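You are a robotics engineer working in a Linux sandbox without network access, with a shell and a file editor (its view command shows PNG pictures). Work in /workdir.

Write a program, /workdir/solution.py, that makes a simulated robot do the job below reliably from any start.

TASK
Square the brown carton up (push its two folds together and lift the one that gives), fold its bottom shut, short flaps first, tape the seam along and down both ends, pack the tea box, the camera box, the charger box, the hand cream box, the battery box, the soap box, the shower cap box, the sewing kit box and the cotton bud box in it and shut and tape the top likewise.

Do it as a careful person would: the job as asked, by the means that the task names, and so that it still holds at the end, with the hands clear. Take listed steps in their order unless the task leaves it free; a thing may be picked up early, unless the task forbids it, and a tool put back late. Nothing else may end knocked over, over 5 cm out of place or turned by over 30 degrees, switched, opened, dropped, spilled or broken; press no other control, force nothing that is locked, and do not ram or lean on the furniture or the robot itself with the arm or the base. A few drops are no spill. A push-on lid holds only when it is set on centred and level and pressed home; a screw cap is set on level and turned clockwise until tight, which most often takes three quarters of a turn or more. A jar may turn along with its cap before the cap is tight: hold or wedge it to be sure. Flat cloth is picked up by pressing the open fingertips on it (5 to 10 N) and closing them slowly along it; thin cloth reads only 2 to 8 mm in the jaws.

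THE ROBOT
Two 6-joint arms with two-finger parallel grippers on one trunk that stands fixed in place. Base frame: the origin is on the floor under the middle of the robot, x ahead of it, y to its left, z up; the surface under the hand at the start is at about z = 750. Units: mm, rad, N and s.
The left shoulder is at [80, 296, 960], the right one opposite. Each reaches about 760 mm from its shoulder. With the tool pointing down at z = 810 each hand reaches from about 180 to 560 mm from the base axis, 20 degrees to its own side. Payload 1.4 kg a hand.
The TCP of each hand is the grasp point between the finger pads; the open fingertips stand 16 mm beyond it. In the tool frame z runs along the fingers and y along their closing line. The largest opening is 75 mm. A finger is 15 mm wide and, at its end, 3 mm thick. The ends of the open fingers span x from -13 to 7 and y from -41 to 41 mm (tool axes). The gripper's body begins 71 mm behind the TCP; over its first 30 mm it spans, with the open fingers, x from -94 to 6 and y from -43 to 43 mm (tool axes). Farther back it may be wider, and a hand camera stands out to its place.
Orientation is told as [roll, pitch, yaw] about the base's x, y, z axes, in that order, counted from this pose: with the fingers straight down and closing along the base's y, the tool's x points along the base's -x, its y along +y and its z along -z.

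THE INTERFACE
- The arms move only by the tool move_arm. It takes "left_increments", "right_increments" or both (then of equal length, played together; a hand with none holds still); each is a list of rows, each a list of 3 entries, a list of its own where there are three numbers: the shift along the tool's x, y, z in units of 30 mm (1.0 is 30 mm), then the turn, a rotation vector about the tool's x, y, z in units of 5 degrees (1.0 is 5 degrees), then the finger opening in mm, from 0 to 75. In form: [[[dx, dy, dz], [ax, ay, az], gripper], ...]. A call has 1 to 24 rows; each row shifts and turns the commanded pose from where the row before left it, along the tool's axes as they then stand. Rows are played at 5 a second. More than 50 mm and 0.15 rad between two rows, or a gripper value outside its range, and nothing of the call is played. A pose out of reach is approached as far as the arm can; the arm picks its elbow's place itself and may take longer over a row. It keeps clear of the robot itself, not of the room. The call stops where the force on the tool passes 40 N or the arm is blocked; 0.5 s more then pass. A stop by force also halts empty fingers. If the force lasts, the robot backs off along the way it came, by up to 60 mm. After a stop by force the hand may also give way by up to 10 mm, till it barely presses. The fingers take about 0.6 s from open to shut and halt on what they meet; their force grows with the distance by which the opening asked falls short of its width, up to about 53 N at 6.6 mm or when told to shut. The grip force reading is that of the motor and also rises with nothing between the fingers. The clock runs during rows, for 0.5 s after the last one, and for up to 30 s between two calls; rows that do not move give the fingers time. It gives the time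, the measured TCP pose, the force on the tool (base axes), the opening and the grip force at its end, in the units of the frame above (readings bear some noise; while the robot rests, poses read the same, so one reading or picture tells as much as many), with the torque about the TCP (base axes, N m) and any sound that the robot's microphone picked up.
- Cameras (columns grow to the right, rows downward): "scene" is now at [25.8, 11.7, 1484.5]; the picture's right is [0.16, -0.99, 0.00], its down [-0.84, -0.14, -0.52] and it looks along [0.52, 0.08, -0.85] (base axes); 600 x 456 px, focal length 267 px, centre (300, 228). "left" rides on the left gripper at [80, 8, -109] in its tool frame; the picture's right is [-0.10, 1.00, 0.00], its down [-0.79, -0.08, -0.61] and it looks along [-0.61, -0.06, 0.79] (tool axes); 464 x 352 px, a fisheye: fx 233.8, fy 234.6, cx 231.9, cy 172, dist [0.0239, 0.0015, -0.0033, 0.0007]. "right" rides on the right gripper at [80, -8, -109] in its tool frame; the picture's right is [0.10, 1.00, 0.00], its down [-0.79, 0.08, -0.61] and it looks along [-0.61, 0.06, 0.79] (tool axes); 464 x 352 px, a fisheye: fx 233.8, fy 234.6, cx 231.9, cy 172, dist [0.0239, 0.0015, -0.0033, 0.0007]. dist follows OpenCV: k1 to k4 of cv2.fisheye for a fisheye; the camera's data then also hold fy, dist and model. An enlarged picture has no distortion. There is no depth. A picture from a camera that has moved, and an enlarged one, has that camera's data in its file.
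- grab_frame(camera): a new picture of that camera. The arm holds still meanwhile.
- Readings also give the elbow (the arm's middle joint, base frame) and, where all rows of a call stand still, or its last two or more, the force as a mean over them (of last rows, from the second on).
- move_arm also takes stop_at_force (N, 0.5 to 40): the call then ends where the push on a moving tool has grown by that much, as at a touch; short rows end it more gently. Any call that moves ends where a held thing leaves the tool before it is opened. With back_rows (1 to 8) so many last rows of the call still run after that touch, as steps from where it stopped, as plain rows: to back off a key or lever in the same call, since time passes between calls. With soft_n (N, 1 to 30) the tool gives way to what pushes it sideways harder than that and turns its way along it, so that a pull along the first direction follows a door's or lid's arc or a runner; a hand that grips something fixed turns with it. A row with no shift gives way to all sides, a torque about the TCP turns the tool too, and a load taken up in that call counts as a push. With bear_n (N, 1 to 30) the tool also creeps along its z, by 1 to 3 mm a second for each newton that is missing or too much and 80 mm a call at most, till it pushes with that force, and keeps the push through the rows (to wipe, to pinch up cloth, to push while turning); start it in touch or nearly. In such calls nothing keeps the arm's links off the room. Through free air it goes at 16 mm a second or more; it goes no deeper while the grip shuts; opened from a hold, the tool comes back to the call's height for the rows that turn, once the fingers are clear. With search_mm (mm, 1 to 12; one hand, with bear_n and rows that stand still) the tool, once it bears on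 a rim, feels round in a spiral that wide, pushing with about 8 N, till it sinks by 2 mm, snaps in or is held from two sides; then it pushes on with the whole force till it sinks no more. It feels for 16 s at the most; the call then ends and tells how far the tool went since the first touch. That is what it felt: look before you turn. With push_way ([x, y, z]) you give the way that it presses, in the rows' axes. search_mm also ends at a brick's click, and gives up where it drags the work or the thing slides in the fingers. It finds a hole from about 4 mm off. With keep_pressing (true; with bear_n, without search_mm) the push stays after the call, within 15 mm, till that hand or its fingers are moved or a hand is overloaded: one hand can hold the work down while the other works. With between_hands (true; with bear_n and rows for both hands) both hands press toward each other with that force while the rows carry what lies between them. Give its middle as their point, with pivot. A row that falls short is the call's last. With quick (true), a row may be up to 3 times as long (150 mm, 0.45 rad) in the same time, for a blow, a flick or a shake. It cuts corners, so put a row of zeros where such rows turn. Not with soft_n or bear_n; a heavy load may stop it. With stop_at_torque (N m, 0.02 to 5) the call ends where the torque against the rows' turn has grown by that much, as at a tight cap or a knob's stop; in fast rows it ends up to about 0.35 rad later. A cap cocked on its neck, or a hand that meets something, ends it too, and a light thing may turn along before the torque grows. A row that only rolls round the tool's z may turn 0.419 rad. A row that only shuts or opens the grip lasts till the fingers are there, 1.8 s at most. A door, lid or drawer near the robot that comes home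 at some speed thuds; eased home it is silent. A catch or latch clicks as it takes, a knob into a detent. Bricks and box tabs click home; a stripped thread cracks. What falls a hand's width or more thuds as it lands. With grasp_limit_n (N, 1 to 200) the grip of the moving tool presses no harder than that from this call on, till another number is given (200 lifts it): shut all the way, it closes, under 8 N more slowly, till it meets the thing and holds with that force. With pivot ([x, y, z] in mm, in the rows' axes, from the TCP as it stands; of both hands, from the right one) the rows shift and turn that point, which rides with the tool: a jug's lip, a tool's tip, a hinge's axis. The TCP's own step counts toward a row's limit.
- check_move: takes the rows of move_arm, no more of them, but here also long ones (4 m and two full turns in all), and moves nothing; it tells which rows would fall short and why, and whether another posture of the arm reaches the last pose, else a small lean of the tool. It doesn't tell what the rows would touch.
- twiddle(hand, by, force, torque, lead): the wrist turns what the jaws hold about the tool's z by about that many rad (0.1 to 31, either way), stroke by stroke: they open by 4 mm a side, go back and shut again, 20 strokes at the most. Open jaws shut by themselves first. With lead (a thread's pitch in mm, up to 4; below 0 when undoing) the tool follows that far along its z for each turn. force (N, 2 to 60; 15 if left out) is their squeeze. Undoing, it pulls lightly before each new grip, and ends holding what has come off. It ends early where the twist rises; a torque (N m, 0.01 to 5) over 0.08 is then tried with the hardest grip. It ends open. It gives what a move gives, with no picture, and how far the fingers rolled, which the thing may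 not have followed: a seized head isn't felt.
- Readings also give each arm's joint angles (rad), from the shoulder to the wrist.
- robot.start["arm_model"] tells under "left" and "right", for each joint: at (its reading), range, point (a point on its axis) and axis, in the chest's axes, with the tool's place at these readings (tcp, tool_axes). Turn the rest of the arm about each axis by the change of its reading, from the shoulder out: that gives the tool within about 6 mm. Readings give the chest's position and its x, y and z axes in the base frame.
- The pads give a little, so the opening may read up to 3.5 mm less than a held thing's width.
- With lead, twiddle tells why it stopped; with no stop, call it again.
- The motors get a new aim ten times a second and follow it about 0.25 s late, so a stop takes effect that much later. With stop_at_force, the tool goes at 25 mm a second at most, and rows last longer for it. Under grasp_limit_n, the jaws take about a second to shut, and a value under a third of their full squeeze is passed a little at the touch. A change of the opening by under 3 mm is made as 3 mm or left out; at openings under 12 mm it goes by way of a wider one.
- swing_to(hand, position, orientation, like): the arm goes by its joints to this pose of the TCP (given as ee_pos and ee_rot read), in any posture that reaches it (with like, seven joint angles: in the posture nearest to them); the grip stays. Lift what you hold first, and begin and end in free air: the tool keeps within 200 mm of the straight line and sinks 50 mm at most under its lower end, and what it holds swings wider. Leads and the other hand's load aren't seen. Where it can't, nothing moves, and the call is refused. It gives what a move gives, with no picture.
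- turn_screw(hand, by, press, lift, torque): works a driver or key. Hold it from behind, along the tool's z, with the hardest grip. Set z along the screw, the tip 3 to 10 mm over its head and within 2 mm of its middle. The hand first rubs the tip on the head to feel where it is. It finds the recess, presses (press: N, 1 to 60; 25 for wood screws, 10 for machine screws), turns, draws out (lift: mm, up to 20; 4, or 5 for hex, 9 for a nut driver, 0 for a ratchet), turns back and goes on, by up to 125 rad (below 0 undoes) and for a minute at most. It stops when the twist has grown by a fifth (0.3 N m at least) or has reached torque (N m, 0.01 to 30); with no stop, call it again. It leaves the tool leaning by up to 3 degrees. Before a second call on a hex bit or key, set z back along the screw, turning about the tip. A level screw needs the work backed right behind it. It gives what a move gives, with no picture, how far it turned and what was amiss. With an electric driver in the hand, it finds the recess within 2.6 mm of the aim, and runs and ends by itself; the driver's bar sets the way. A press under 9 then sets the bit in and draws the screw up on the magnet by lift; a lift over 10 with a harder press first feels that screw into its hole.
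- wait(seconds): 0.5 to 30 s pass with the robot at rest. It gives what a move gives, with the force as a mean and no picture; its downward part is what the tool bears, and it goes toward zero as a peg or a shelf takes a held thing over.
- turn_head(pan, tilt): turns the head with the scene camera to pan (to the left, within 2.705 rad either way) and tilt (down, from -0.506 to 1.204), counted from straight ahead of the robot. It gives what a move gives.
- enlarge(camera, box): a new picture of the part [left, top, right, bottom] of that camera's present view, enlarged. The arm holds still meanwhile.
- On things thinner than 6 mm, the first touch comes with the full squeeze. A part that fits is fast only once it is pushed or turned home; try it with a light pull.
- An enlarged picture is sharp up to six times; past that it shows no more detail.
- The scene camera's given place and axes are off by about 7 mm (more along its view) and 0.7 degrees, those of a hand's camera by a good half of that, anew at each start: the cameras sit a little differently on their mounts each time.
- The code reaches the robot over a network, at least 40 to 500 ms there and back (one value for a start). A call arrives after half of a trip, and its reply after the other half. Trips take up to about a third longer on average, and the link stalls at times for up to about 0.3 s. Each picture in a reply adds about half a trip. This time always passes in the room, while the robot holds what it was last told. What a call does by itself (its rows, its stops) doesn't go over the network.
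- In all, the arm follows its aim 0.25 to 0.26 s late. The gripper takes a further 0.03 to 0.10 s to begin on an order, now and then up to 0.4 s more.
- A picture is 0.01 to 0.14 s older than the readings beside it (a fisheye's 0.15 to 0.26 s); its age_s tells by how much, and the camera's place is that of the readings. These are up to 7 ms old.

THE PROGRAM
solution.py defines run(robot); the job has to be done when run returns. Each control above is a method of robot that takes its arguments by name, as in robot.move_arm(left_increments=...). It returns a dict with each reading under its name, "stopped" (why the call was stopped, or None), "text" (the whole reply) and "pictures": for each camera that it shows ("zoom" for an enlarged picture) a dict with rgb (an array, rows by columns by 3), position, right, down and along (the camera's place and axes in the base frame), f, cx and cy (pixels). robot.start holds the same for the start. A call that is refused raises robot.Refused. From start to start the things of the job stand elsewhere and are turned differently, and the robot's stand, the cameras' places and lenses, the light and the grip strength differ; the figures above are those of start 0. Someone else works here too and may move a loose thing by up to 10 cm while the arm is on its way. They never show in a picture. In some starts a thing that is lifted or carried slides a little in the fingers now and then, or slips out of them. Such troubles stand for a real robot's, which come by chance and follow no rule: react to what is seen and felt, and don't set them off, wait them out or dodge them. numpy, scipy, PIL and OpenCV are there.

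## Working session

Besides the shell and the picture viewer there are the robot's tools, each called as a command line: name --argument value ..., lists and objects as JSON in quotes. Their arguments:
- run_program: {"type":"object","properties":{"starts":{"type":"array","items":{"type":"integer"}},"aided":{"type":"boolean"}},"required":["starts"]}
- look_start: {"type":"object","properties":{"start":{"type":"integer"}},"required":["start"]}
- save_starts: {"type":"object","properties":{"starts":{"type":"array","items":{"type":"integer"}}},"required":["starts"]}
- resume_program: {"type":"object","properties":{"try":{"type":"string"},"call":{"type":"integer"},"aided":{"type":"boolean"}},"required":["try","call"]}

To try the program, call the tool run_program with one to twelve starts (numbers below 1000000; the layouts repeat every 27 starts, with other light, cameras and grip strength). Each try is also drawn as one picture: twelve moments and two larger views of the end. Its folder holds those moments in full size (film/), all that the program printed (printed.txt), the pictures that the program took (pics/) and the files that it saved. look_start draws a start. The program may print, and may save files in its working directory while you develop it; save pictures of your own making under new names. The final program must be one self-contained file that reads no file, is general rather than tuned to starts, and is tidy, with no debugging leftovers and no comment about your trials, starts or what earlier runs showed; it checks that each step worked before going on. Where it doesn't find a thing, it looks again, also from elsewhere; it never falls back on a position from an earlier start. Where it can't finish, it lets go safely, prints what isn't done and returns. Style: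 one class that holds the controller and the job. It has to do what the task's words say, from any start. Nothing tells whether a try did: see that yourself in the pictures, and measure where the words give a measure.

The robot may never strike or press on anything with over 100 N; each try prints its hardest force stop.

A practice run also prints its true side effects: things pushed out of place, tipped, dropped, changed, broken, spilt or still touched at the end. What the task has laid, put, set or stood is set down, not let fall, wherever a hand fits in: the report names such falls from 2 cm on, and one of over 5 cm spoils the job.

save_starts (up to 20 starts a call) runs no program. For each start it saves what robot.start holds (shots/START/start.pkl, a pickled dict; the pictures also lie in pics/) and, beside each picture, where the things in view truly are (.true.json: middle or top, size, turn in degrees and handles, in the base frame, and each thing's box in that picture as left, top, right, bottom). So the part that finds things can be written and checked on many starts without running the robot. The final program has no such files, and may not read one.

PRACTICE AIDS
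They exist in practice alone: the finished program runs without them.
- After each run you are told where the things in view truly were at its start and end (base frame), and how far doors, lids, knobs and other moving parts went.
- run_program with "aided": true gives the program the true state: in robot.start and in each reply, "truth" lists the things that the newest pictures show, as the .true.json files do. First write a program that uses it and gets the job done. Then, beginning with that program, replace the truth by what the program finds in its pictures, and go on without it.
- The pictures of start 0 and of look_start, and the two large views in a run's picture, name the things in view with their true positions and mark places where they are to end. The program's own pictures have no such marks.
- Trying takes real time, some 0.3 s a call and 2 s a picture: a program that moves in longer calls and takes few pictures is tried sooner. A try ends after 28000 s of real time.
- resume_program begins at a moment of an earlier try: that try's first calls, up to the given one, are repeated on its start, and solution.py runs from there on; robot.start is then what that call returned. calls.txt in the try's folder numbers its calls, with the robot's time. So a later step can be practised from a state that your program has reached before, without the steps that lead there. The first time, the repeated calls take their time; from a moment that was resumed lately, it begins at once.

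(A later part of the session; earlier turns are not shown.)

```bash
cd /workdir && cat src/e_boxes.py
```

```text
    # ---------------------------------------------------------------- choosing grasps

    def obstacles(self, name):
        return {other: block for other, block in {**self.boxes, **self.fixtures}.items() if other != name}

    def awkwardness(self, hand, name, p, R, opening):
        """A cost for each of many poses by reach and clearance, and the thing that is nearest to the hand."""
        margin = np.minimum(inverse(hand, p, R)[1], inverse(hand, p + LIFT * Z, R)[1])
        cost = 100 * np.maximum(0.15 - margin, 0) + 1000 * (margin < 0.03)
        nearest, within = np.full(len(p), '', object), margin >= 0.03
        p, R = p[within], R[within]
        points = p[:, None] + np.concatenate(hand_parts(opening)) @ R.transpose(0, 2, 1)
        camera, obstacles = points[:, -8:], self.obstacles(name)
        gaps = np.array([gap(block, points).min(1) for block in obstacles.values()])
        arm = np.linspace(arm_base(hand), p - R @ WRIST, 12)
        room = np.min([np.minimum(gap(self.fixtures[part], points).min(1), gap(self.fixtures[part], arm).min(0) - 30)
                       for part in ('wall', 'lever')], 0)
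        cost[within] += (2 * np.maximum(14 - gaps.min(0), 0) + 3 * np.maximum(TABLE + 12 - camera[..., 2].min(1), 0)
                         + 5 * np.maximum(-gap(PLATFORM, points).min(1), 0) + 8 * np.maximum(15 - room, 0))
        nearest[within] = np.array(list(obstacles))[gaps.argmin(0)]
        return cost, nearest

    def grasp_poses(self, name, across, options):
        """Tool poses across one of a box's sides for rows of (flip, skew, pitch, offset, depth)."""
        box, (flip, skew, pitch, offset, depth) = self.boxes[name], options.T
        along = box.yaw + 90 * (1 - across) + flip
        R = tool_axes(heading(along + skew) * cos(pitch)[:, None] - np.outer(sin(pitch), Z), -heading(along + skew))
        tip = box.centre + np.outer(box.half[2] - depth + 6 * cos(pitch), Z) + heading(along) * (8 * cos(pitch) + offset)[:, None]
        return tip - R @ TIP, R

    def best_of(self, hand, name, across, options, dislike):
        (p, R), width = self.grasp_poses(name, across, options), 2 * self.boxes[name].half[across]
        opening = min(75, width + 22)
        cost, nearest = self.awkwardness(hand, name, p, R, opening)
        best = np.argmin(cost + dislike)
        return Grasp((cost + dislike)[best], hand, name, p[best], R[best], opening, width, nearest[best])

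    def best_grasp(self, hand, name):
        half, grasps = self.boxes[name].half, []
        flip, skew, pitch, off, raised = grid((0, 180), (-16, -8, 0, 8, 16), (95, 85, 75, 66, 58, 52, 46, 42),
                                              (0, 0.4, 0.8), (0, 6)).T
        for across in (0, 1):
            options = np.c_[flip, skew, pitch, off * (6 - half[1 - across]), min(26, 2 * half[2] - 4) - raised]
            dislike = (0.1 * np.abs(pitch - 78) + 0.4 * np.abs(skew) + 10 * off ** 2 + 0.6 * raised
                       + 1.2 * np.maximum(2 * half[across] / cos(skew) + 15 * np.abs(sin(skew)) - 54, 0))
            grasps.append(self.best_of(hand, name, across, options, dislike))
        return min(grasps)

    def pull_shift(self, hand, name):
        out = (self.boxes[name].centre - arm_base(hand)) * (1, 1, 0)
        return -unit(out) * np.clip(norm(out) - 650, 35, 70)

    def best_pull(self, hand, name):
        """For a box too far to grasp: the upper finger's pad on its top, the lower finger before it."""
        box = self.boxes[name]
        pitch, swing, roll, off, aside = grid((36, 40, 44, 48, 52, 56), (-14, 0, 14), (-90, 90), np.arange(0, 29, 3),
                                              np.arange(-16, 17, 4)).T
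        azimuth = bearing(box.centre - arm_base(hand)) + swing
        R = tool_axes(heading(azimuth) * cos(pitch)[:, None] - np.outer(sin(pitch), Z), -Z) @ turn(Z, roll)
        tip = box.centre + box.half[2] * Z - heading(azimuth) * off[:, None] + heading(azimuth + 90) * aside[:, None]
        opening = np.minimum((2 * box.half[2] - 4) / cos(pitch) - 3, 60)
        down = -R[..., 1] * np.sign(R[:, 2:, 1]) * opening[:, None]
        inset = (box.half - np.abs((tip - box.centre) @ turn(Z, box.yaw)))[:, :2].min(1)
        room = np.minimum(gap(box, tip + down + 5 * R[..., 0]), gap(box, tip + down - 5 * R[..., 0]))
        pulled = corners(box, (-1, 0, 1), (-1, 0, 1), (-0.8,)) + self.pull_shift(hand, name)
        blocked = min(gap(block, pulled).min() for block in self.obstacles(name).values()) < -3
        cost = 12 + 14 * blocked + 2 * np.maximum(box.half[2] + 3 - inset, 0) + 3 * np.maximum(4 - room, 0) + 0.2 * np.abs(aside)
        p, good = tip + down / 2 - R @ TIP, np.argsort(cost + 1000 * (inverse(hand, tip - R @ TIP, R)[1] < 0.03))[:300]
        extra, nearest = self.awkwardness(hand, name, p[good], R[good], 40)
        best = np.argmin(cost[good] + extra)
        i = good[best]
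        return Grasp(cost[i] + extra[best], hand, name, p[i], R[i], opening[i], 0, nearest[best])

    def best_place(self, grasp, spots, dislike, need=6):
        """Which of the spots to set a grasped box on: the cost, the box's centre and the turn that it gets.

        need is the most that it costs if the box is awkward to take from there for packing."""
        def cost_of(p, R):
            return self.awkwardness(grasp.hand, grasp.name, centre + Q @ (p - box.centre), Q @ R, grasp.opening)[0]

        box, others = self.boxes[grasp.name], self.obstacles(grasp.name).values()
        crowding = np.maximum(box.half[:2].min() + 30 - np.min([gap(block, spots + 15 * Z) for block in others], 0), 0)
        index, swing = grid(np.argsort(dislike + crowding)[:150], np.arange(-60, 61, 15)).T
        index = index.astype(int)
        centre = spots[index] + box.half[2] * Z
        angle = bearing((centre - arm_base(grasp.hand)).T) + swing - bearing(grasp.R[:, 2] - grasp.R[:, 0])
        Q = turn(Z, angle)
        outline = centre[:, None] + (grid((-1, 0, 1), (-1, 0, 1), (-0.2,)) * box.half) @ turn(Z, -box.yaw - angle)
        room = np.min([gap(block, outline).min(1) for block in others], 0)
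        cost = cost_of(grasp.p, grasp.R) + 1.2 * np.maximum(30 - room, 0) + 1000 * (room < 5) + 0.04 * np.abs(swing) + dislike[index]
        if grasp.hand in (LEFT, self.packer):
            poses = self.grasp_poses(grasp.name, *self.packing_options(grasp.hand, grasp.name, 3))
            cost += np.minimum(np.minimum(*map(cost_of, *poses)), need)
        best = cost.argmin()
        return cost[best], centre[best], angle[best]

    # ---------------------------------------------------------------- clearing the work area

    def stowed(self, hand, centre, margin=0):
        """Whether a box there is clear of all that is done with the carton and the gun, and easy for a hand to reach."""
        origin, yaw = self.flat_place
        squaring = np.abs((centre - origin - 85 * heading(yaw - 90)) @ turn(Z, yaw))
        reach = norm((centre - arm_base(hand))[..., :2])
        room = [np.maximum(squaring[..., 0] - 185, squaring[..., 1] - 290 - 3 * squaring[..., 2]), 635 - reach, reach - 170,
                gap(WORK_AREA, centre) - 45, gap(OPEN_CARTON, centre) - 58, gap(gun_block(*self.gun_place), centre) - 35]
        return np.min(room, 0) > margin

    def keeper(self, name):
        """The hand that is to pack a box from where it lies."""
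        return LEFT if self.boxes[name].centre[1] > 100 else self.packer

    def waits(self, name):
        return self.stowed(self.keeper(name), self.boxes[name].centre)

    def stowing_spots(self, hand, half_height):
        spots = grid(np.arange(-94, 690, 16), np.arange(-700, 620, 16), (TABLE,))
        return spots[self.stowed(hand, spots + half_height * Z, 13) & (gap(self.table, spots) < -48) & (gap(PLATFORM, spots) > 60)
                     & (gap(self.fixtures['wall'], spots) > 75) & (gap(self.fixtures['leaflet'], spots) > 35)]

    def free_spots(self, hand, name):
        """Places to stow a box on, and how much each is in the way of the work or of reaching other boxes."""
        side, spots = SIDE[hand], self.stowing_spots(hand, self.boxes[name].half[2])
        beyond_fold = side * (spots - self.flat_place[0]) @ heading(self.flat_place[1] + 90) - 205 + 85 * side
        dislike = (0.1 * np.clip(170 - beyond_fold, 0, 45) - 0.012 * norm(spots - vec(430, 100 * side, TABLE))
                   + 0.15 * np.maximum(125 - gap(self.fixtures['lever'], spots), 0))
        for other, box in self.boxes.items():
            out = box.centre - arm_base(hand)
            if other != name and not self.waits(other) and side * box.centre[1] > -20 and norm(out[:2]) > 620:
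                lane = Block(box.centre - 120 * heading(bearing(out)), bearing(out), vec(120, 35, 100))
                dislike += np.clip(45 - gap(lane, spots), 0, 40)
        return spots, dislike

    def relay_spots(self, hand, name):
        """Places on the flat carton where the other hand can take a box over, and any on the left to stow it on."""
        spots = np.array([self.at(a, b, 12) for a, b in grid(range(-75, 60, 20), range(-90, 91, 20))])
        places = spots, 0.08 * np.abs(norm((spots - arm_base(self.packer))[:, :2]) - 520) + 40
        return map(np.concatenate, zip(places, self.free_spots(hand, name))) if hand == LEFT else places

    def next_clearing(self):
        """The easiest next move toward having all boxes stowed; None when they are."""
        options = []
        for name, box in self.boxes.items():
            if not self.waits(name):
                for hand in HANDS if box.centre[2] - box.half[2] < TABLE + 6 else (self.packer,):
                    grasp = self.best_grasp(hand, name)
                    options.append(grasp._replace(cost=grasp.cost + 6 * (hand != self.packer)))
                    if 640 < norm((box.centre - arm_base(hand))[:2]) < 770:
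                        options.append(self.best_pull(hand, name))
        options = [grasp._replace(cost=grasp.cost + 12 * self.tried[grasp.hand, grasp.name, grasp.width]) for grasp in options]
        best = min(options, default=None)
        if best and best.cost > 30 and best.nearest in self.boxes and self.waits(best.nearest):
            blocker = self.best_grasp(self.keeper(best.nearest), best.nearest)
            return min(best, blocker._replace(cost=blocker.cost + 25 * self.tried[blocker.hand, blocker.name, blocker.width]))
        return best

    # ---------------------------------------------------------------- moving boxes

    def limit_grip(self, newtons, *hands):
        for hand in hands:
            self.call('move_arm', grasp_limit_n=newtons, **{hand + '_increments': [[[0, 0, 0], [0, 0, 0], self.want[hand][2]]]})

    def aim(self, grasp):
        """Looks at a box from above the grasp. Gives the grasp corrected, or None if the box is elsewhere."""
        hand, box = grasp.hand, self.boxes[grasp.name]
        p, R = self.want[hand][:2]
        vantage = grasp.p + LIFT * Z - 45 * grasp.R[:, 2] * (1, 1, 0)
        height = 950 if 'carton' in self.fixtures else 875
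        self.swing(**{hand: [loose_way(hand, np.r_[p[:2], max(p[2], height)], R),
                             loose_way(hand, np.r_[vantage[:2], height], grasp.R, grasp.opening)]})
        self.move(**{hand: loose_way(hand, vantage, grasp.R)})
        view = self.look(hand)
        seen, score = max((fit_box(view, box._replace(yaw=box.yaw + quarter), (7, 7, 4, 4), 18)
                           for quarter in (0, 90)[:1 + (grasp.name == 'tea')]), key=lambda match: match[1])
        seen = seen._replace(centre=view.position + RANGE * (seen.centre - view.position))
        self.report(grasp, box, seen, score)
        needed = max((0.75 if grasp.name in PALE else 0.95) - 0.1 * self.unseen[grasp.name], 0.5)
        if score < needed or abs(seen.centre[2] - box.centre[2]) > 13:
            self.unseen[grasp.name] += 1
            self.boxes[grasp.name], score = self.spot_box(view, grasp.name)
            if score < 0.9 or norm(self.boxes[grasp.name].centre - box.centre) < 10:
                self.boxes[grasp.name] = box
                self.find_again(grasp.name)
            return None
        self.unseen[grasp.name] = 0
        self.boxes[grasp.name] = seen._replace(centre=np.r_[seen.centre[:2], box.centre[2]])
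        if norm(seen.centre - box.centre) > 22 or abs(seen.yaw - box.yaw) > 12:
            return None
        Q = turn(Z, seen.yaw - box.yaw)
        return grasp._replace(p=seen.centre + Q @ (grasp.p - box.centre), R=Q @ grasp.R)

    def find_again(self, *needed):
        """Takes the hands out of the way and looks for all boxes that are still on the table."""
        self.rise(height=950 if 'carton' in self.fixtures else 865)
        self.find_boxes(*needed)
        if 'flat' in self.fixtures:
            self.see_flat(self.flat.centre, 25)
            for name, box in self.boxes.items():
                ray, raised = self.head.position - box.centre, 12 * (gap(self.flat, box.centre * (1, 1, 0) + TABLE * Z) < 0)
                self.boxes[name] = box._replace(centre=box.centre + ray / ray[2] * (TABLE + raised + box.half[2] - box.centre[2]))

    def holds(self, grasp):
        return abs(self.opening(grasp.hand) - grasp.width + 1) < 6

    def lost(self, grasp):
        """Whether a carried box has slipped out; it is then looked for."""
        if self.holds(grasp):
            return False
        self.forget(grasp.hand)
        self.move(**{grasp.hand: way(grip=grasp.opening)})
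        self.find_again(grasp.name)
        return True

    def lower(self, hand, p, *heights):
        """Takes a hand straight down to a place, by way of heights above it where it is trimmed."""
        for height in heights:
            self.move(15, **{hand: way(p + height * Z)})
            self.retrim(hand)
        self.move(10, **{hand: way(p)})

    def pick(self, grasp):
        """Grasps a box and lifts it. Gives the grasp as it was made, or None."""
        hand = grasp.hand
        self.move(**{hand: way(grasp.p + 52 * Z, grasp.R)})
        self.settle(hand, tolerance=4)
        self.lower(hand, grasp.p, 40, 30)
        self.brief(hand)
        if 4 < -self.miss(hand)[2] < 12:
            self.retrim(hand)
            self.move(**{hand: way()})
        if -self.miss(hand)[2] < 7:
            self.move(**{hand: way(grip=0)})
            self.brief(hand)
            made = grasp._replace(p=self.pose(hand)[0])
            if self.holds(grasp):
                self.move(15, **{hand: way(grasp.p + LIFT * Z)})
                if self.holds(grasp):
                    self.taken[hand] = made.p, made.R
                    return made
        return self.move(**{hand: [way(grip=75), way(grasp.p + LIFT * Z)]})

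    def put(self, grasp, centre, angle):
        """Carries a box low over the table and sets it down."""
        hand, box = grasp.hand, self.boxes[grasp.name]
        base = arm_base(hand)
        a, b = grasp.p - base, centre + turn(Z, angle) @ (grasp.p - box.centre) - base
        sweep, path = bearing(b) - bearing(a), []
        for share in np.linspace(0, 1, 5)[1:]:
            out = ((1 - share) * norm(a[:2]) + share * norm(b[:2])) * heading(bearing(a) + share * sweep)
            path.append(way(base + out + (max(a[2], b[2]) + LIFT) * Z, turn(Z, share * (sweep + wrap(angle - sweep))) @ grasp.R))
        if 'carton' in self.fixtures and min(hand_gap(self.fixtures['carton'], *step[:2]) for step in path[:-1]) < 10:
            path = [loose_way(hand, p + 130 * Z, R) for p, R, _, _ in [self.want[hand], *path]] + path[-1:]
        self.move(25, **{hand: self.skirted(hand, path, False)})
        if self.lost(grasp):
            return
        self.lower(hand, base + b - 3 * Z, 30, 15)
        self.brief(hand)
        self.forget(hand)
        self.move(**{hand: [way(grip=grasp.opening), way(base + b + LIFT * Z)]})
        self.boxes[grasp.name] = Block(centre, box.yaw + angle, box.half)

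    def pull(self, grasp):
        """Draws a box nearer under a finger's pad."""
        hand, shift = grasp.hand, self.pull_shift(grasp.hand, grasp.name)
        self.move(**{hand: way(grasp.p + 38 * Z, grasp.R)})
        self.settle(hand)
        self.move(8, pressing=True, **{hand: [way(grasp.p), way(force=-4 * Z), way(grasp.p + shift, force=1.5 * unit(shift) - 4 * Z),
                                              way(), way(grasp.p + 1.2 * shift + LIFT * Z)]})
        self.find_again(grasp.name)

    def shift_box(self, grasp, *places):
        """One try at pulling a box nearer or at setting it on the best of the places."""
        self.tried[grasp.hand, grasp.name, grasp.width] += 1
        grasp = self.aim(grasp)
        if grasp and not grasp.width:
            self.pull(grasp)
        elif grasp:
            cost, centre, angle = self.best_place(grasp, *places)
            if cost > 500:
                raise RuntimeError(f'there is no room for the {grasp.name} box')
            grasp = self.pick(grasp)
            if grasp:
                self.put(grasp, centre, angle)

    def clear_work_area(self):
        """Stows all boxes; the hand with less room on its side passes them to the other by way of the flat carton."""
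        last = self.packer
        self.limit_grip(12, *HANDS)
        for _ in range(45):
            grasp = self.next_clearing()
            if grasp is None:
                return self.rise(last, height=865)
            if grasp.cost > 500:
                raise RuntimeError(f'the {grasp.name} box is out of reach')
            if grasp.hand != last:
                self.rise(last, height=865)
                last = grasp.hand
            self.shift_box(grasp, *(self.free_spots if last == self.packer else self.relay_spots)(last, grasp.name))
        raise RuntimeError('the boxes cannot be cleared away')
```

```bash
cd /workdir && cat src/f_pack.py src/g_run.py; sed -n 60,160p runs/168_start2053/log.txt | cut -c1-200
```

```text
    # ---------------------------------------------------------------- packing

    @staticmethod
    def packing_hold(hand, name):
        """The hand's pitch and its offset on the box that keep it clear of the carton's ends."""
        return (80, -9) if SIDE[hand] * SLOTS[name][0] > 0 else (91, 11)

    def packing_options(self, hand, name, *flatter):
        """The side across which a box is taken for packing, and the ways to do so."""
        half, (pitch, offset) = self.boxes[name].half, self.packing_hold(hand, name)
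        return half[:2].argmin(), grid((0, 180), (0,), pitch - vec(*flatter), (offset,), (min(20 if SLOTS[name][1] > 0 else 17, 2 * half[2] - 4),))

    def packing_grasp(self, name):
        across, options = self.packing_options(self.keeper(name), name, 0, 4, 8)
        return self.best_of(self.keeper(name), name, across, options, 1.5 * (options[0, 2] - options[:, 2]))

    def way_in(self, grasp, outward=(0, 0)):
        """The path of a grasped box between the long flaps down to its slot, where it leans away from the wall."""
        def at(a, b, z):
            return self.at(side * a, b, z)

        box, (a, b), side = self.boxes[grasp.name], SLOTS[grasp.name], SIDE[grasp.hand]
        level = turn(Z, self.yaw - 90 * side - bearing(grasp.R[:, 2] - grasp.R[:, 0]))
        tilt = self.packing_hold(grasp.hand, grasp.name)[0] - np.degrees(np.arctan2(-grasp.R[2, 2], -grasp.R[2, 0]))
        lean = turn(self.u, 14 if b > 0 else -11) @ turn(self.v, side * tilt)
        edge = np.sign(b) * grasp.width / 2 * self.v
        floor = FLOOR + self.stacks[a, b] + box.half.max() * abs(sin(tilt)) - self.origin[2]
        R = lean @ level @ grasp.R
        slot = self.at(*(a - 6 * side, b) + np.sign((a, b)) * outward, floor)
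        tip = slot - edge + lean @ (level @ (grasp.p - box.centre) + box.half[2] * Z + edge) + R @ TIP
        a, b = (tip - self.origin) @ np.c_[side * self.u, self.v]
        points = at(-170, 0, 140), at(0.7 * a - 42, 0.3 * b, 95 - a / 4), at(a - 4, 0.7 * b, 30), tip + 22 * Z - 0.08 * b * self.v
        return [tip_way(point, within_reach(grasp.hand, point, R, (2, 1, 3), 0.03)) for point in points] + [tip_way(tip, R)]

    def way_to_pack(self, name):
        """The cheaper of packing a box as it lies and of first setting it elsewhere.

        Gives the cost, the grasp, the places to choose from if any, and where it is taken for packing."""
        direct = self.packing_grasp(name)
        plan = direct.cost + 2 * max(direct.cost - 18, 0) + 10 * self.tried[name], direct, None, direct.p
        if plan[0] < 20:
            return plan
        grasp, (spots, dislike) = self.best_grasp(direct.hand, name), self.free_spots(direct.hand, name)
        places = spots, dislike + np.maximum(norm((spots - arm_base(grasp.hand))[:, :2]) - 530, 0), 400
        cost, centre, _ = self.best_place(grasp, *places)
        cost += 20 + grasp.cost + 10 * self.tried[grasp.hand, name, grasp.width]
        return plan if plan[0] < cost else (cost, grasp, places, centre)

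    def next_packing(self, name):
        """The grasp for the next move toward packing a box, with the places for it unless it goes into the carton."""
        best = self.way_to_pack(name)[:3]
        for other, box in self.boxes.items():
            grasp = self.best_grasp(self.keeper(name), other)
            effort = 22 + grasp.cost + 15 * self.tried[grasp.hand, other, grasp.width]
            if other != name and effort < best[0]:
                self.boxes[other] = box._replace(centre=ZERO)
                cost, _, _, needed = self.way_to_pack(name)
                self.boxes[other] = box
                if effort + cost < best[0]:
                    spots, dislike = self.free_spots(grasp.hand, other)
                    places = spots, dislike + sum(0.6 * np.maximum(125 - norm(spots - p), 0) for p in (needed, self.boxes[name].centre))
                    best = min(best, (effort + cost + self.best_place(grasp, *places)[0], grasp, places), key=lambda plan: plan[0])
        if best[0] > 500:
            raise RuntimeError(f'cannot get at the {name} box')
        return best[1:]

    def see_open(self):
        self.see_standing(self.folds, 3)
        self.fixtures['carton'] = Block(np.r_[self.origin[:2], TABLE], self.yaw, OPEN_CARTON.half)

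    def put_in(self, grasp):
        """Sets a lifted box in its slot, or a little beside it if it does not go down there."""
        self.see_open()
        hand, path = grasp.hand, self.way_in(grasp)
        p, R = self.want[hand][:2]
        self.swing(30, **{hand: [loose_way(hand, np.r_[(p + 0.2 * (path[0][0] - p))[:2], 995], R), path[0]]})
        if self.lost(grasp):
            return
        self.move(20, **{hand: path[1]})
        for outward in (0, 0), (9, -6), (10, 7), (16, 0), (0, -14):
            path = self.way_in(grasp, outward)
            self.move(20, **{hand: path[2]})
            self.settle(hand, tolerance=4)
            self.move(12, **{hand: path[3]})
            if norm(self.miss(hand)) < 10:
                self.retrim(hand)
            self.move(8, **{hand: path[4]})
            self.brief()
            if -self.miss(hand)[2] < 11:
                break
        else:
            raise RuntimeError(f'the {grasp.name} box does not go down in the carton')
        self.forget(hand)
        self.stacks[SLOTS[grasp.name]] += 2 * self.boxes.pop(grasp.name).half[2]
        self.move(**{hand: way(grip=grasp.width + 8)})
        self.move(15, **{hand: path[3:1:-1]})
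        self.move(**{hand: path[1::-1]})
        self.swing(**{hand: loose_way(hand, vec(390, 270 * SIDE[hand], 985), R)})
        self.report_packed()

    def pack(self):
        self.limit_grip(12, *HANDS)
        self.find_again()
        self.see_open()
        last = self.packer
        for name in list(self.boxes):
            self.tried.clear()
            for _ in range(10):
                grasp, places = self.next_packing(name)
                if grasp.hand != last:
                    self.rise(last, height=950)
                    last = grasp.hand
                if places:
                    self.shift_box(grasp, *places)
                elif grasp := self.aim(grasp):
                    self.tried[name] += 1
                    if grasp := self.pick(grasp):
                        self.put_in(grasp)
                if name not in self.boxes:
                    break
            else:
                raise RuntimeError(f'cannot pack the {name} box')
        self.limit_grip(200, *HANDS)
        self.park()
        self.see_open()

    # ---------------------------------------------------------------- the whole job

    def let_go(self, hand):
        """Sets down what a hand holds, opens it and takes it clear."""
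        self.move(**{hand: way(*self.pose(hand))})
        if hand in self.taken and self.opening(hand) > 10:
            height = self.taken[hand][0][2]
            try:
                self.put_back(hand)
            except RuntimeError:
                self.release(hand, np.r_[self.pose(hand)[0][:2], height])
        else:
            self.forget(hand)
            self.move(**{hand: [way(grip=max(40, self.want[hand][2])), self.withdrawn(hand, 45)]})
        self.rise(hand)

    def attempt(self, step):
        """Tries a step up to four times, with the hands taken clear after each failure. Whether it worked."""
        troubles = RuntimeError, ValueError, self.robot.Refused
        for again in range(4):
            try:
                if again and self.squared:
                    self.see_anew()
                step()
                return True
            except troubles as trouble:
                self.report_trouble()
                print('Trouble:', trouble)
            for hand in RIGHT, LEFT:
                with suppress(*troubles):
                    self.let_go(hand)
        return False

    def work(self):
        steps = {'finding the things': self.take_stock,
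                 'laying the tape gun ready': self.set_gun_aside,
                 'clearing the work area': self.clear_work_area,
                 'squaring the carton': self.open_carton,
                 'shutting and taping the bottom': lambda: self.close(*BOTTOM_PLACE),
                 'turning the carton over': self.turn_over,
                 'packing the boxes': self.pack,
                 'shutting and taping the top': lambda: self.close(*TOP_PLACE)}
        undone = list(steps)
        while undone and self.attempt(steps[undone[0]]):
            undone.pop(0)
        if self.gun_home and not self.attempt(lambda: self.shift_gun(*self.gun_home)):
            undone.append('putting the tape gun back')
        print('Not done: ' + ', '.join(undone) + '.' if undone else 'The carton is packed and taped.')


def run(robot):
    Packer(robot).work()
345 carton 418 -134 31 88 90 90 82 87 S q=0.92  snap
346 tape heard True covered 1.00
--ck 346 taped t 617.8
352 carton 451 -76 0 90 90 90 90 91 S q=0.85 
366 carton 510 -68 -1 90 0 1 2 -2 L q=0.93 
376 carton 420 -32 -2 90 S q=0.94 
378 carton 408 -21 3 90 0 0 2 -1 S q=0.83 
--ck 378 upright t 684.0
383 carton 407 -13 4 90 -35 -32 3 -2 S q=0.92 
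--ck 383 splayed t 695.4
390 carton 406 -13 4 90 -35 -32 3 -3 S q=0.89 
393 tea l grasp c=7 pitch=89 at=[416. 318. 773.] d=[ 1. -1.  4.],-1 sc=2.7 None
400 carton 406 -13 4 90 -35 -32 3 -2 S q=0.90 
l tip=[-39.  26. -53.] err=[-2. -0.  3.] op=60.5 
413 camer l grasp c=0 pitch=80 at=[522. 303. 773.] d=[1. 0. 3.],-2 sc=1.8 None
420 carton 407 -13 4 90 -35 -32 4 -3 S q=0.92 
l tip=[ 30.  30. -54.] err=[-0.  0.  4.] op=49.1 
436 charg l grasp c=14 pitch=58 at=[620. 210. 767.] d=[ 6. -2. -5.],7 sc=1.1 None
    err pick [ 6. -1.  4.] op 75.0
    err pick [4. 0. 2.] op 63.4
451 charg l grasp c=0 pitch=80 at=[562. 340. 767.] d=[-5.  8.  5.],-2 sc=1.4 None
459 carton 408 -13 4 90 -35 -32 5 -2 S q=0.93 
l tip=[ 32. -36. -62.] err=[1. 1. 3.] op=47.1 
473 hand  l grasp c=6 pitch=87 at=[495. 425. 768.] d=[ 2. -2.  6.],-0 sc=1.9 None
481 carton 407 -13 4 90 -35 -32 5 -3 S q=0.95 
l tip=[-34. -39. -63.] err=[2. 1. 1.] op=34.9 
494 batte l grasp c=2 pitch=58 at=[631. 438. 764.] d=[ 8. -3.  2.],-0 sc=2.2 None
509 batte l grasp c=6 pitch=87 at=[498. 436. 764.] d=[-6.  0.  5.],-1 sc=2.5 None
517 carton 408 -13 4 90 -35 -32 5 -1 S q=0.91 
l tip=[-39.  35. -24.] err=[-1.  4.  3.] op=44.7 
530 soap l grasp c=0 pitch=89 at=[451. 343. 762.] d=[-25.  43.  -5.],2 sc=1.1 None
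534 soap l grasp c=0 pitch=89 at=[426. 386. 762.] d=[ 12. -14. -11.],0 sc=1.0 None
    err pick [-0. -0.  7.] op 65.6
543 soap l grasp c=0 pitch=89 at=[438. 373. 762.] d=[ -2.   3. -35.],-5 sc=0.9 None
571 soap l grasp c=25 pitch=85 at=[371. 249. 762.] d=[ 1.  4. 11.],8 sc=1.4 None
580 soap l grasp c=27 pitch=85 at=[372. 253. 762.] d=[-3.  3. 17.],-8 sc=1.4 None
601 soap l grasp c=22 pitch=85 at=[372. 248. 762.] d=[-5.  1. 22.],-1 sc=1.6 None
608 soap l grasp c=24 pitch=85 at=[371. 249. 762.] d=[-5.  2. 22.],0 sc=1.7 None
615 sewin l grasp c=35 pitch=85 at=[345. 220. 760.] d=[4. 2. 1.],0 sc=2.4 None
    err put [ 3. -1.  7.] op 62.1
630 soap l grasp c=2 pitch=58 at=[371. 248. 762.] d=[ 8.  3. 11.],9 sc=0.8 None
639 soap l grasp c=2 pitch=58 at=[379. 251. 762.] d=[ 9.  1. 14.],3 sc=1.1 None
TROUBLE 650 pack:2241
Trouble: cannot pack the soap box
659 carton 408 -13 4 90 -35 -32 5 -1 S q=0.93 
666 carton 407 -13 4 90 -35 -32 4 -2 S q=0.90 
669 soap l grasp c=28 pitch=46 at=[428. 222. 762.] d=[-1.  7.  0.],5 sc=1.1 None
679 soap l grasp c=18 pitch=89 at=[428. 229. 762.] d=[4. 7. 2.],-8 sc=0.8 None
    err pick [ 3. -0.  3.] op 66.1
    err pick [ 3. -1.  3.] op 0.7
688 soap l grasp c=7 pitch=89 at=[432. 237. 762.] d=[-2. 13.  8.],-8 sc=0.8 None
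698 soap l grasp c=0 pitch=75 at=[430. 250. 762.] d=[11. -5.  7.],5 sc=1.1 None
708 soap l grasp c=12 pitch=89 at=[441. 245. 762.] d=[-3. 13. 18.],-7 sc=0.9 None
715 sewin l grasp c=3 pitch=66 at=[497. 261. 760.] d=[ 1. -4.  3.],2 sc=2.7 None
    err pick [-2.  1. -3.] op 38.9
731 soap l grasp c=13 pitch=46 at=[441. 222. 762.] d=[ 16. -31.  16.],-2 sc=1.3 None
738 soap l grasp c=13 pitch=46 at=[440. 223. 762.] d=[ 15. -20.  22.],7 sc=1.3 None
745 soap l grasp c=13 pitch=46 at=[460. 224. 762.] d=[ 2. -5. 30.],-4 sc=1.5 None
752 soap l grasp c=13 pitch=52 at=[512. 228. 762.] d=[ 10. -26. -25.],12 sc=1.2 None
TROUBLE 756 pack:2241
Trouble: cannot pack the soap box
765 carton 407 -13 4 90 -35 -32 5 -2 S q=0.90 
772 carton 408 -13 4 90 -35 -32 7 -2 S q=0.91 
775 soap l grasp c=10 pitch=75 at=[565. 233. 762.] d=[ 7. -3. -2.],-4 sc=1.7 None
    err pick [ 1. -0.  5.] op 75.0
    err pick [-5.  0.  3.] op 0.0
786 soap l grasp c=12 pitch=58 at=[572. 231. 762.] d=[-1.  5.  6.],-3 sc=1.4 None
    err pick [-1. -0. -4.] op 0.0
797 sewin l grasp c=10 pitch=85 at=[570. 276. 760.] d=[ 4. -2.  7.],-2 sc=2.4 None
811 soap l grasp c=0 pitch=75 at=[571. 235. 762.] d=[22. -5. 22.],5 sc=1.0 None
818 soap l grasp c=21 pitch=83 at=[549. 231. 762.] d=[-13.   2.  14.],1 sc=0.7 None
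825 soap l grasp c=4 pitch=75 at=[540. 230. 762.] d=[23. -3. 20.],-5 sc=1.0 None
832 soap l grasp c=24 pitch=83 at=[539. 230. 762.] d=[-14.   3.   6.],-4 sc=0.7 None
842 soap l grasp c=9 pitch=87 at=[526. 233. 762.] d=[-7. 12. 15.],-2 sc=0.7 None
849 soap l grasp c=20 pitch=87 at=[523. 229. 762.] d=[3. 7. 5.],-5 sc=0.7 None
    err pick [-1.  1. -5.] op 0.0
858 soap l grasp c=9 pitch=87 at=[526. 236. 762.] d=[-4. 11. 14.],-2 sc=0.7 None
TROUBLE 862 pack:2241
Trouble: cannot pack the soap box
871 carton 408 -13 4 90 -35 -32 3 -1 S q=0.93 
878 carton 408 -13 4 90 -35 -32 3 -2 S q=0.91 
881 soap l grasp c=5 pitch=85 at=[520. 229. 762.] d=[-23.  12.   9.],-14 sc=0.7 None
884 soap l grasp c=1 pitch=89 at=[497. 241. 762.] d=[  9.  23. -12.],-2 sc=0.6 None
891 soap l grasp c=13 pitch=89 at=[501. 227. 762.] d=[10. 11.  7.],-8 sc=0.7 None
    err pick [4. 0. 3.] op 65.6
901 soap l grasp c=4 pitch=89 at=[510. 239. 762.] d=[ 5. 13. 17.],-9 sc=0.7 None
908 soap l grasp c=4 pitch=85 at=[520. 229. 762.] d=[52. -3. 14.],-5 sc=1.0 None
915 soap l grasp c=20 pitch=87 at=[519. 229. 762.] d=[5. 8. 3.],-7 sc=0.7 None
    err pick [-1.  1. -5.] op 0.0
924 soap l grasp c=7 pitch=87 at=[524. 237. 762.] d=[-6. 12. 16.],-3 sc=0.7 None
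931 soap l grasp c=4 pitch=85 at=[520. 228. 762.] d=[43. -3. 25.],-5 sc=1.0 None
938 soap l grasp c=20 pitch=87 at=[520. 228. 762.] d=[-1.  7.  5.],-9 sc=0.7 None
    err pick [-2.  0. -4.] op 0.0
947 soap l grasp c=6 pitch=87 at=[519. 236. 762.] d=[-4. 14.  8.],-7 sc=0.7 None
TROUBLE 951 pack:2241
Trouble: cannot pack the soap box
961 gun [ 398. -611.] 26 m=0.83 None
971 gun [ 441. -483.] 0 m=0.83 None
Not done: packing the boxes, shutting and taping the top.
```

```bash
cd /workdir && sed -n 1,45p runs/168_start2053/log.txt | cut -c1-200; sed -n 1970p tmp/all.py; grep -n "min(" src/*.py | grep -v "np\.min\|\.min(" | cut -c1-170; cat tmp/raw.py
```

```text
7 carton 466 -139 0 2 L q=0.78 
sightings [19, 21] [True, True]
cal [ 0.  -0.5 -0.5 -0.8 -0.6  0. ] [-0.5  0.5  0.3  0.1  1.9  1.7] [-2.  -1.3 -5.4 -0.1 -0.1  0.1] [-0.  -2.1 -2.3  0.1  0.1  0. ] [ 1.8 -2.  -2.6  0.4  0.3  0.1]
27 carton 475 -145 0 2 L q=0.79 
LAYOUT left [322, 10] [500.  -90.2 750. ] -0.0 [ 390.9 -605.2  780. ] 27.298444378412057
--ck 27 stock t 45.0
29 gun [ 442. -484.] 2 m=0.79 None
31 gun [ 437. -491.] 2 m=0.83 None
41 gun [ 395. -607.] 27 m=0.83 None
--ck 42 gun t 69.2
47 hand  l grasp c=0 pitch=75 at=[544. 129. 768.] d=[ 2. -2.  4.],-1 sc=2.0 None
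    err pick [ 2. -1.  7.] op 57.0
63 soap l grasp c=0 pitch=75 at=[454. 213. 762.] d=[3. 0. 2.],-1 sc=1.7 None
77 showe l pull c=12 pitch=56 at=[716.  94. 762.] d=[7. 0. 2.],-1 sc=1.7 None
88 carton 473 -146 0 2 L q=0.74 
91 showe l grasp c=3 pitch=46 at=[676. 107. 762.] d=[11. -3.  2.],-1 sc=1.7 None
    err put [16.  7. 17.] op 41.1
109 batte r pull c=12 pitch=52 at=[ 712. -104.  764.] d=[  5. -13.  -5.],-0 sc=2.2 None
120 carton 475 -145 0 2 L q=0.80 
123 cotto r grasp c=19 pitch=46 at=[ 661. -237.  761.] d=[  2. -12.  -3.],0 sc=1.7 None
139 cotto l grasp c=19 pitch=66 at=[466. -25. 773.] d=[4. 9. 4.],-16 sc=2.1 None
144 batte r pull c=24 pitch=48 at=[ 720. -102.  764.] d=[  2. -10.  -3.],1 sc=2.0 None
153 carton 476 -146 0 2 L q=0.84 
156 batte r grasp c=14 pitch=46 at=[ 685. -112.  764.] d=[  5. -11.  -3.],1 sc=2.1 None
    err pick [3. 1. 7.] op 67.0
    err pick [-3. -1. -6.] op 44.7
    err put [3. 3. 5.] op 44.9
173 batte l grasp c=17 pitch=58 at=[ 386. -106.  776.] d=[12. 11.  6.],0 sc=2.6 None
189 cotto l grasp c=25 pitch=66 at=[463. -18. 773.] d=[4. 3. 5.],0 sc=2.1 None
--ck 203 cleared t 322.4
206 carton 474 -145 -1 2 L q=0.83 
211 carton 505 -180 0 2 L q=0.81 
222 lifted 21.5
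228 carton 505 -131 0 69 L q=0.86 
--ck 228 lying t 372.8
238 carton 476 -120 10 89 0 0 -4 -7 S q=0.89 
240 carton 457 -120 12 87 0 0 -2 -8 S q=0.94 
--ck 240 stand t 401.6
248 carton 459 -116 15 85 0 23 1 0 S q=0.96 
256 carton 461 -117 16 84 21 23 -1 0 S q=0.97 
--ck 256 creased t 435.3
267 carton 462 -123 14 88 88 88 -4 1 S q=0.92 
--ck 267 short t 459.1
276 carton 458 -121 16 88 87 86 0 77 S q=0.98 
282 carton 458 -122 15 87 90 88 0 91 S q=0.96 
        best = min(options, default=None)
src/a_head.py:182:    return options[np.argmin(norm(LEANS * cost) + 2000 * np.maximum(margin - room, 0))]
src/a_xgun.py:36:    return x[:3], x[3], min(hubs.max(), handles[best])
src/b_motion.py:20:        self.want = {hand: way(*self.pose(hand), min(75.0, self.opening(hand))) for hand in HANDS}
src/b_motion.py:57:            legs = {hand: (w[min(i - 1, len(w) - 1)], w[min(i, len(w) - 1)]) for hand, w in ways.items()}
src/b_motion.py:62:                count = max(count, 16 * norm(np.diff(p, axis=0)).max() / step, 16 * angle / min(0.13, step / 130),
src/b_motion.py:87:        needed = np.clip(min(room(*ways[0]), room(*ways[-1])) - 10, 0, 25)
src/b_motion.py:145:                last = source[min(first + row, len(source)) - 1]
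src/c_look.py:32:        half = whole / whole[0] * min(self.head.focal[0] * radius / norm(centre - self.head.position) * 1.35, whole[0] / 2)
src/c_look.py:82:            return self.sealed and min(fit.x[5:]) > 70
src/d_job.py:38:        self.move(10, pressing=True, **{hand: [way(p), way(), way(grip=min(75, self.opening(hand) + 38)), way(p + 50 * Z)]})
src/d_job.py:83:            return min(0.05, *[inverse(RIGHT, p + 50 * Z, axes(yaw, *slant))[1] for p, yaw in (self.gun, *places)])
src/d_job.py:146:            self.drag([(-70, -20, 8), max(spots, key=lambda spot: min(self.at(*spot)[0], 280))], place, yaw)
src/d_job.py:360:        bar, press, start = self.bar, self.on_left_flap, min(self.folds[0], 20)
src/d_job.py:466:        if min(front, back) < 44:
src/d_job.py:507:        Q = turn(Z, min(-28, 1.75 * self.table.yaw) - bearing(grip - base))
src/d_job.py:584:        skew = np.clip(45 - self.yaw, 0, min(16, 17 - self.contact[RIGHT][2] / 5))
src/d_job.py:587:            return self.roller(a, z, lean, push, skew * min(lean / 54, 1))
src/e_boxes.py:21:        nearest[within] = np.array(list(obstacles))[gaps.argmin(0)]
src/e_boxes.py:34:        opening = min(75, width + 22)
src/e_boxes.py:36:        best = np.argmin(cost + dislike)
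src/e_boxes.py:44:            options = np.c_[flip, skew, pitch, off * (6 - half[1 - across]), min(26, 2 * half[2] - 4) - raised]
src/e_boxes.py:48:        return min(grasps)
src/e_boxes.py:71:        best = np.argmin(cost[good] + extra)
src/e_boxes.py:95:        best = cost.argmin()
src/e_boxes.py:151:        best = min(options, default=None)
src/e_boxes.py:154:            return min(best, blocker._replace(cost=blocker.cost + 25 * self.tried[blocker.hand, blocker.name, blocker.width]))
src/e_boxes.py:251:        if 'carton' in self.fixtures and min(hand_gap(self.fixtures['carton'], *step[:2]) for step in path[:-1]) < 10:
src/f_pack.py:12:        return half[:2].argmin(), grid((0, 180), (0,), pitch - vec(*flatter), (offset,), (min(20 if SLOTS[name][1] > 0 else 17, 2 * half[2] - 4),))
src/f_pack.py:63:                    best = min(best, (effort + cost + self.best_place(grasp, *places)[0], grasp, places), key=lambda plan: plan[0])
import sys; sys.path.insert(0,'/workdir/dev')
from off import *
ims=[kept(f'runs/{sys.argv[1]}*t{a.split(":")[0]}/v_{int(a.split(":")[1]):04d}_*')[1] for a in sys.argv[3:]]
tile(ims,min(len(ims),int(1500/600/float(sys.argv[2]))),float(sys.argv[2]))
```

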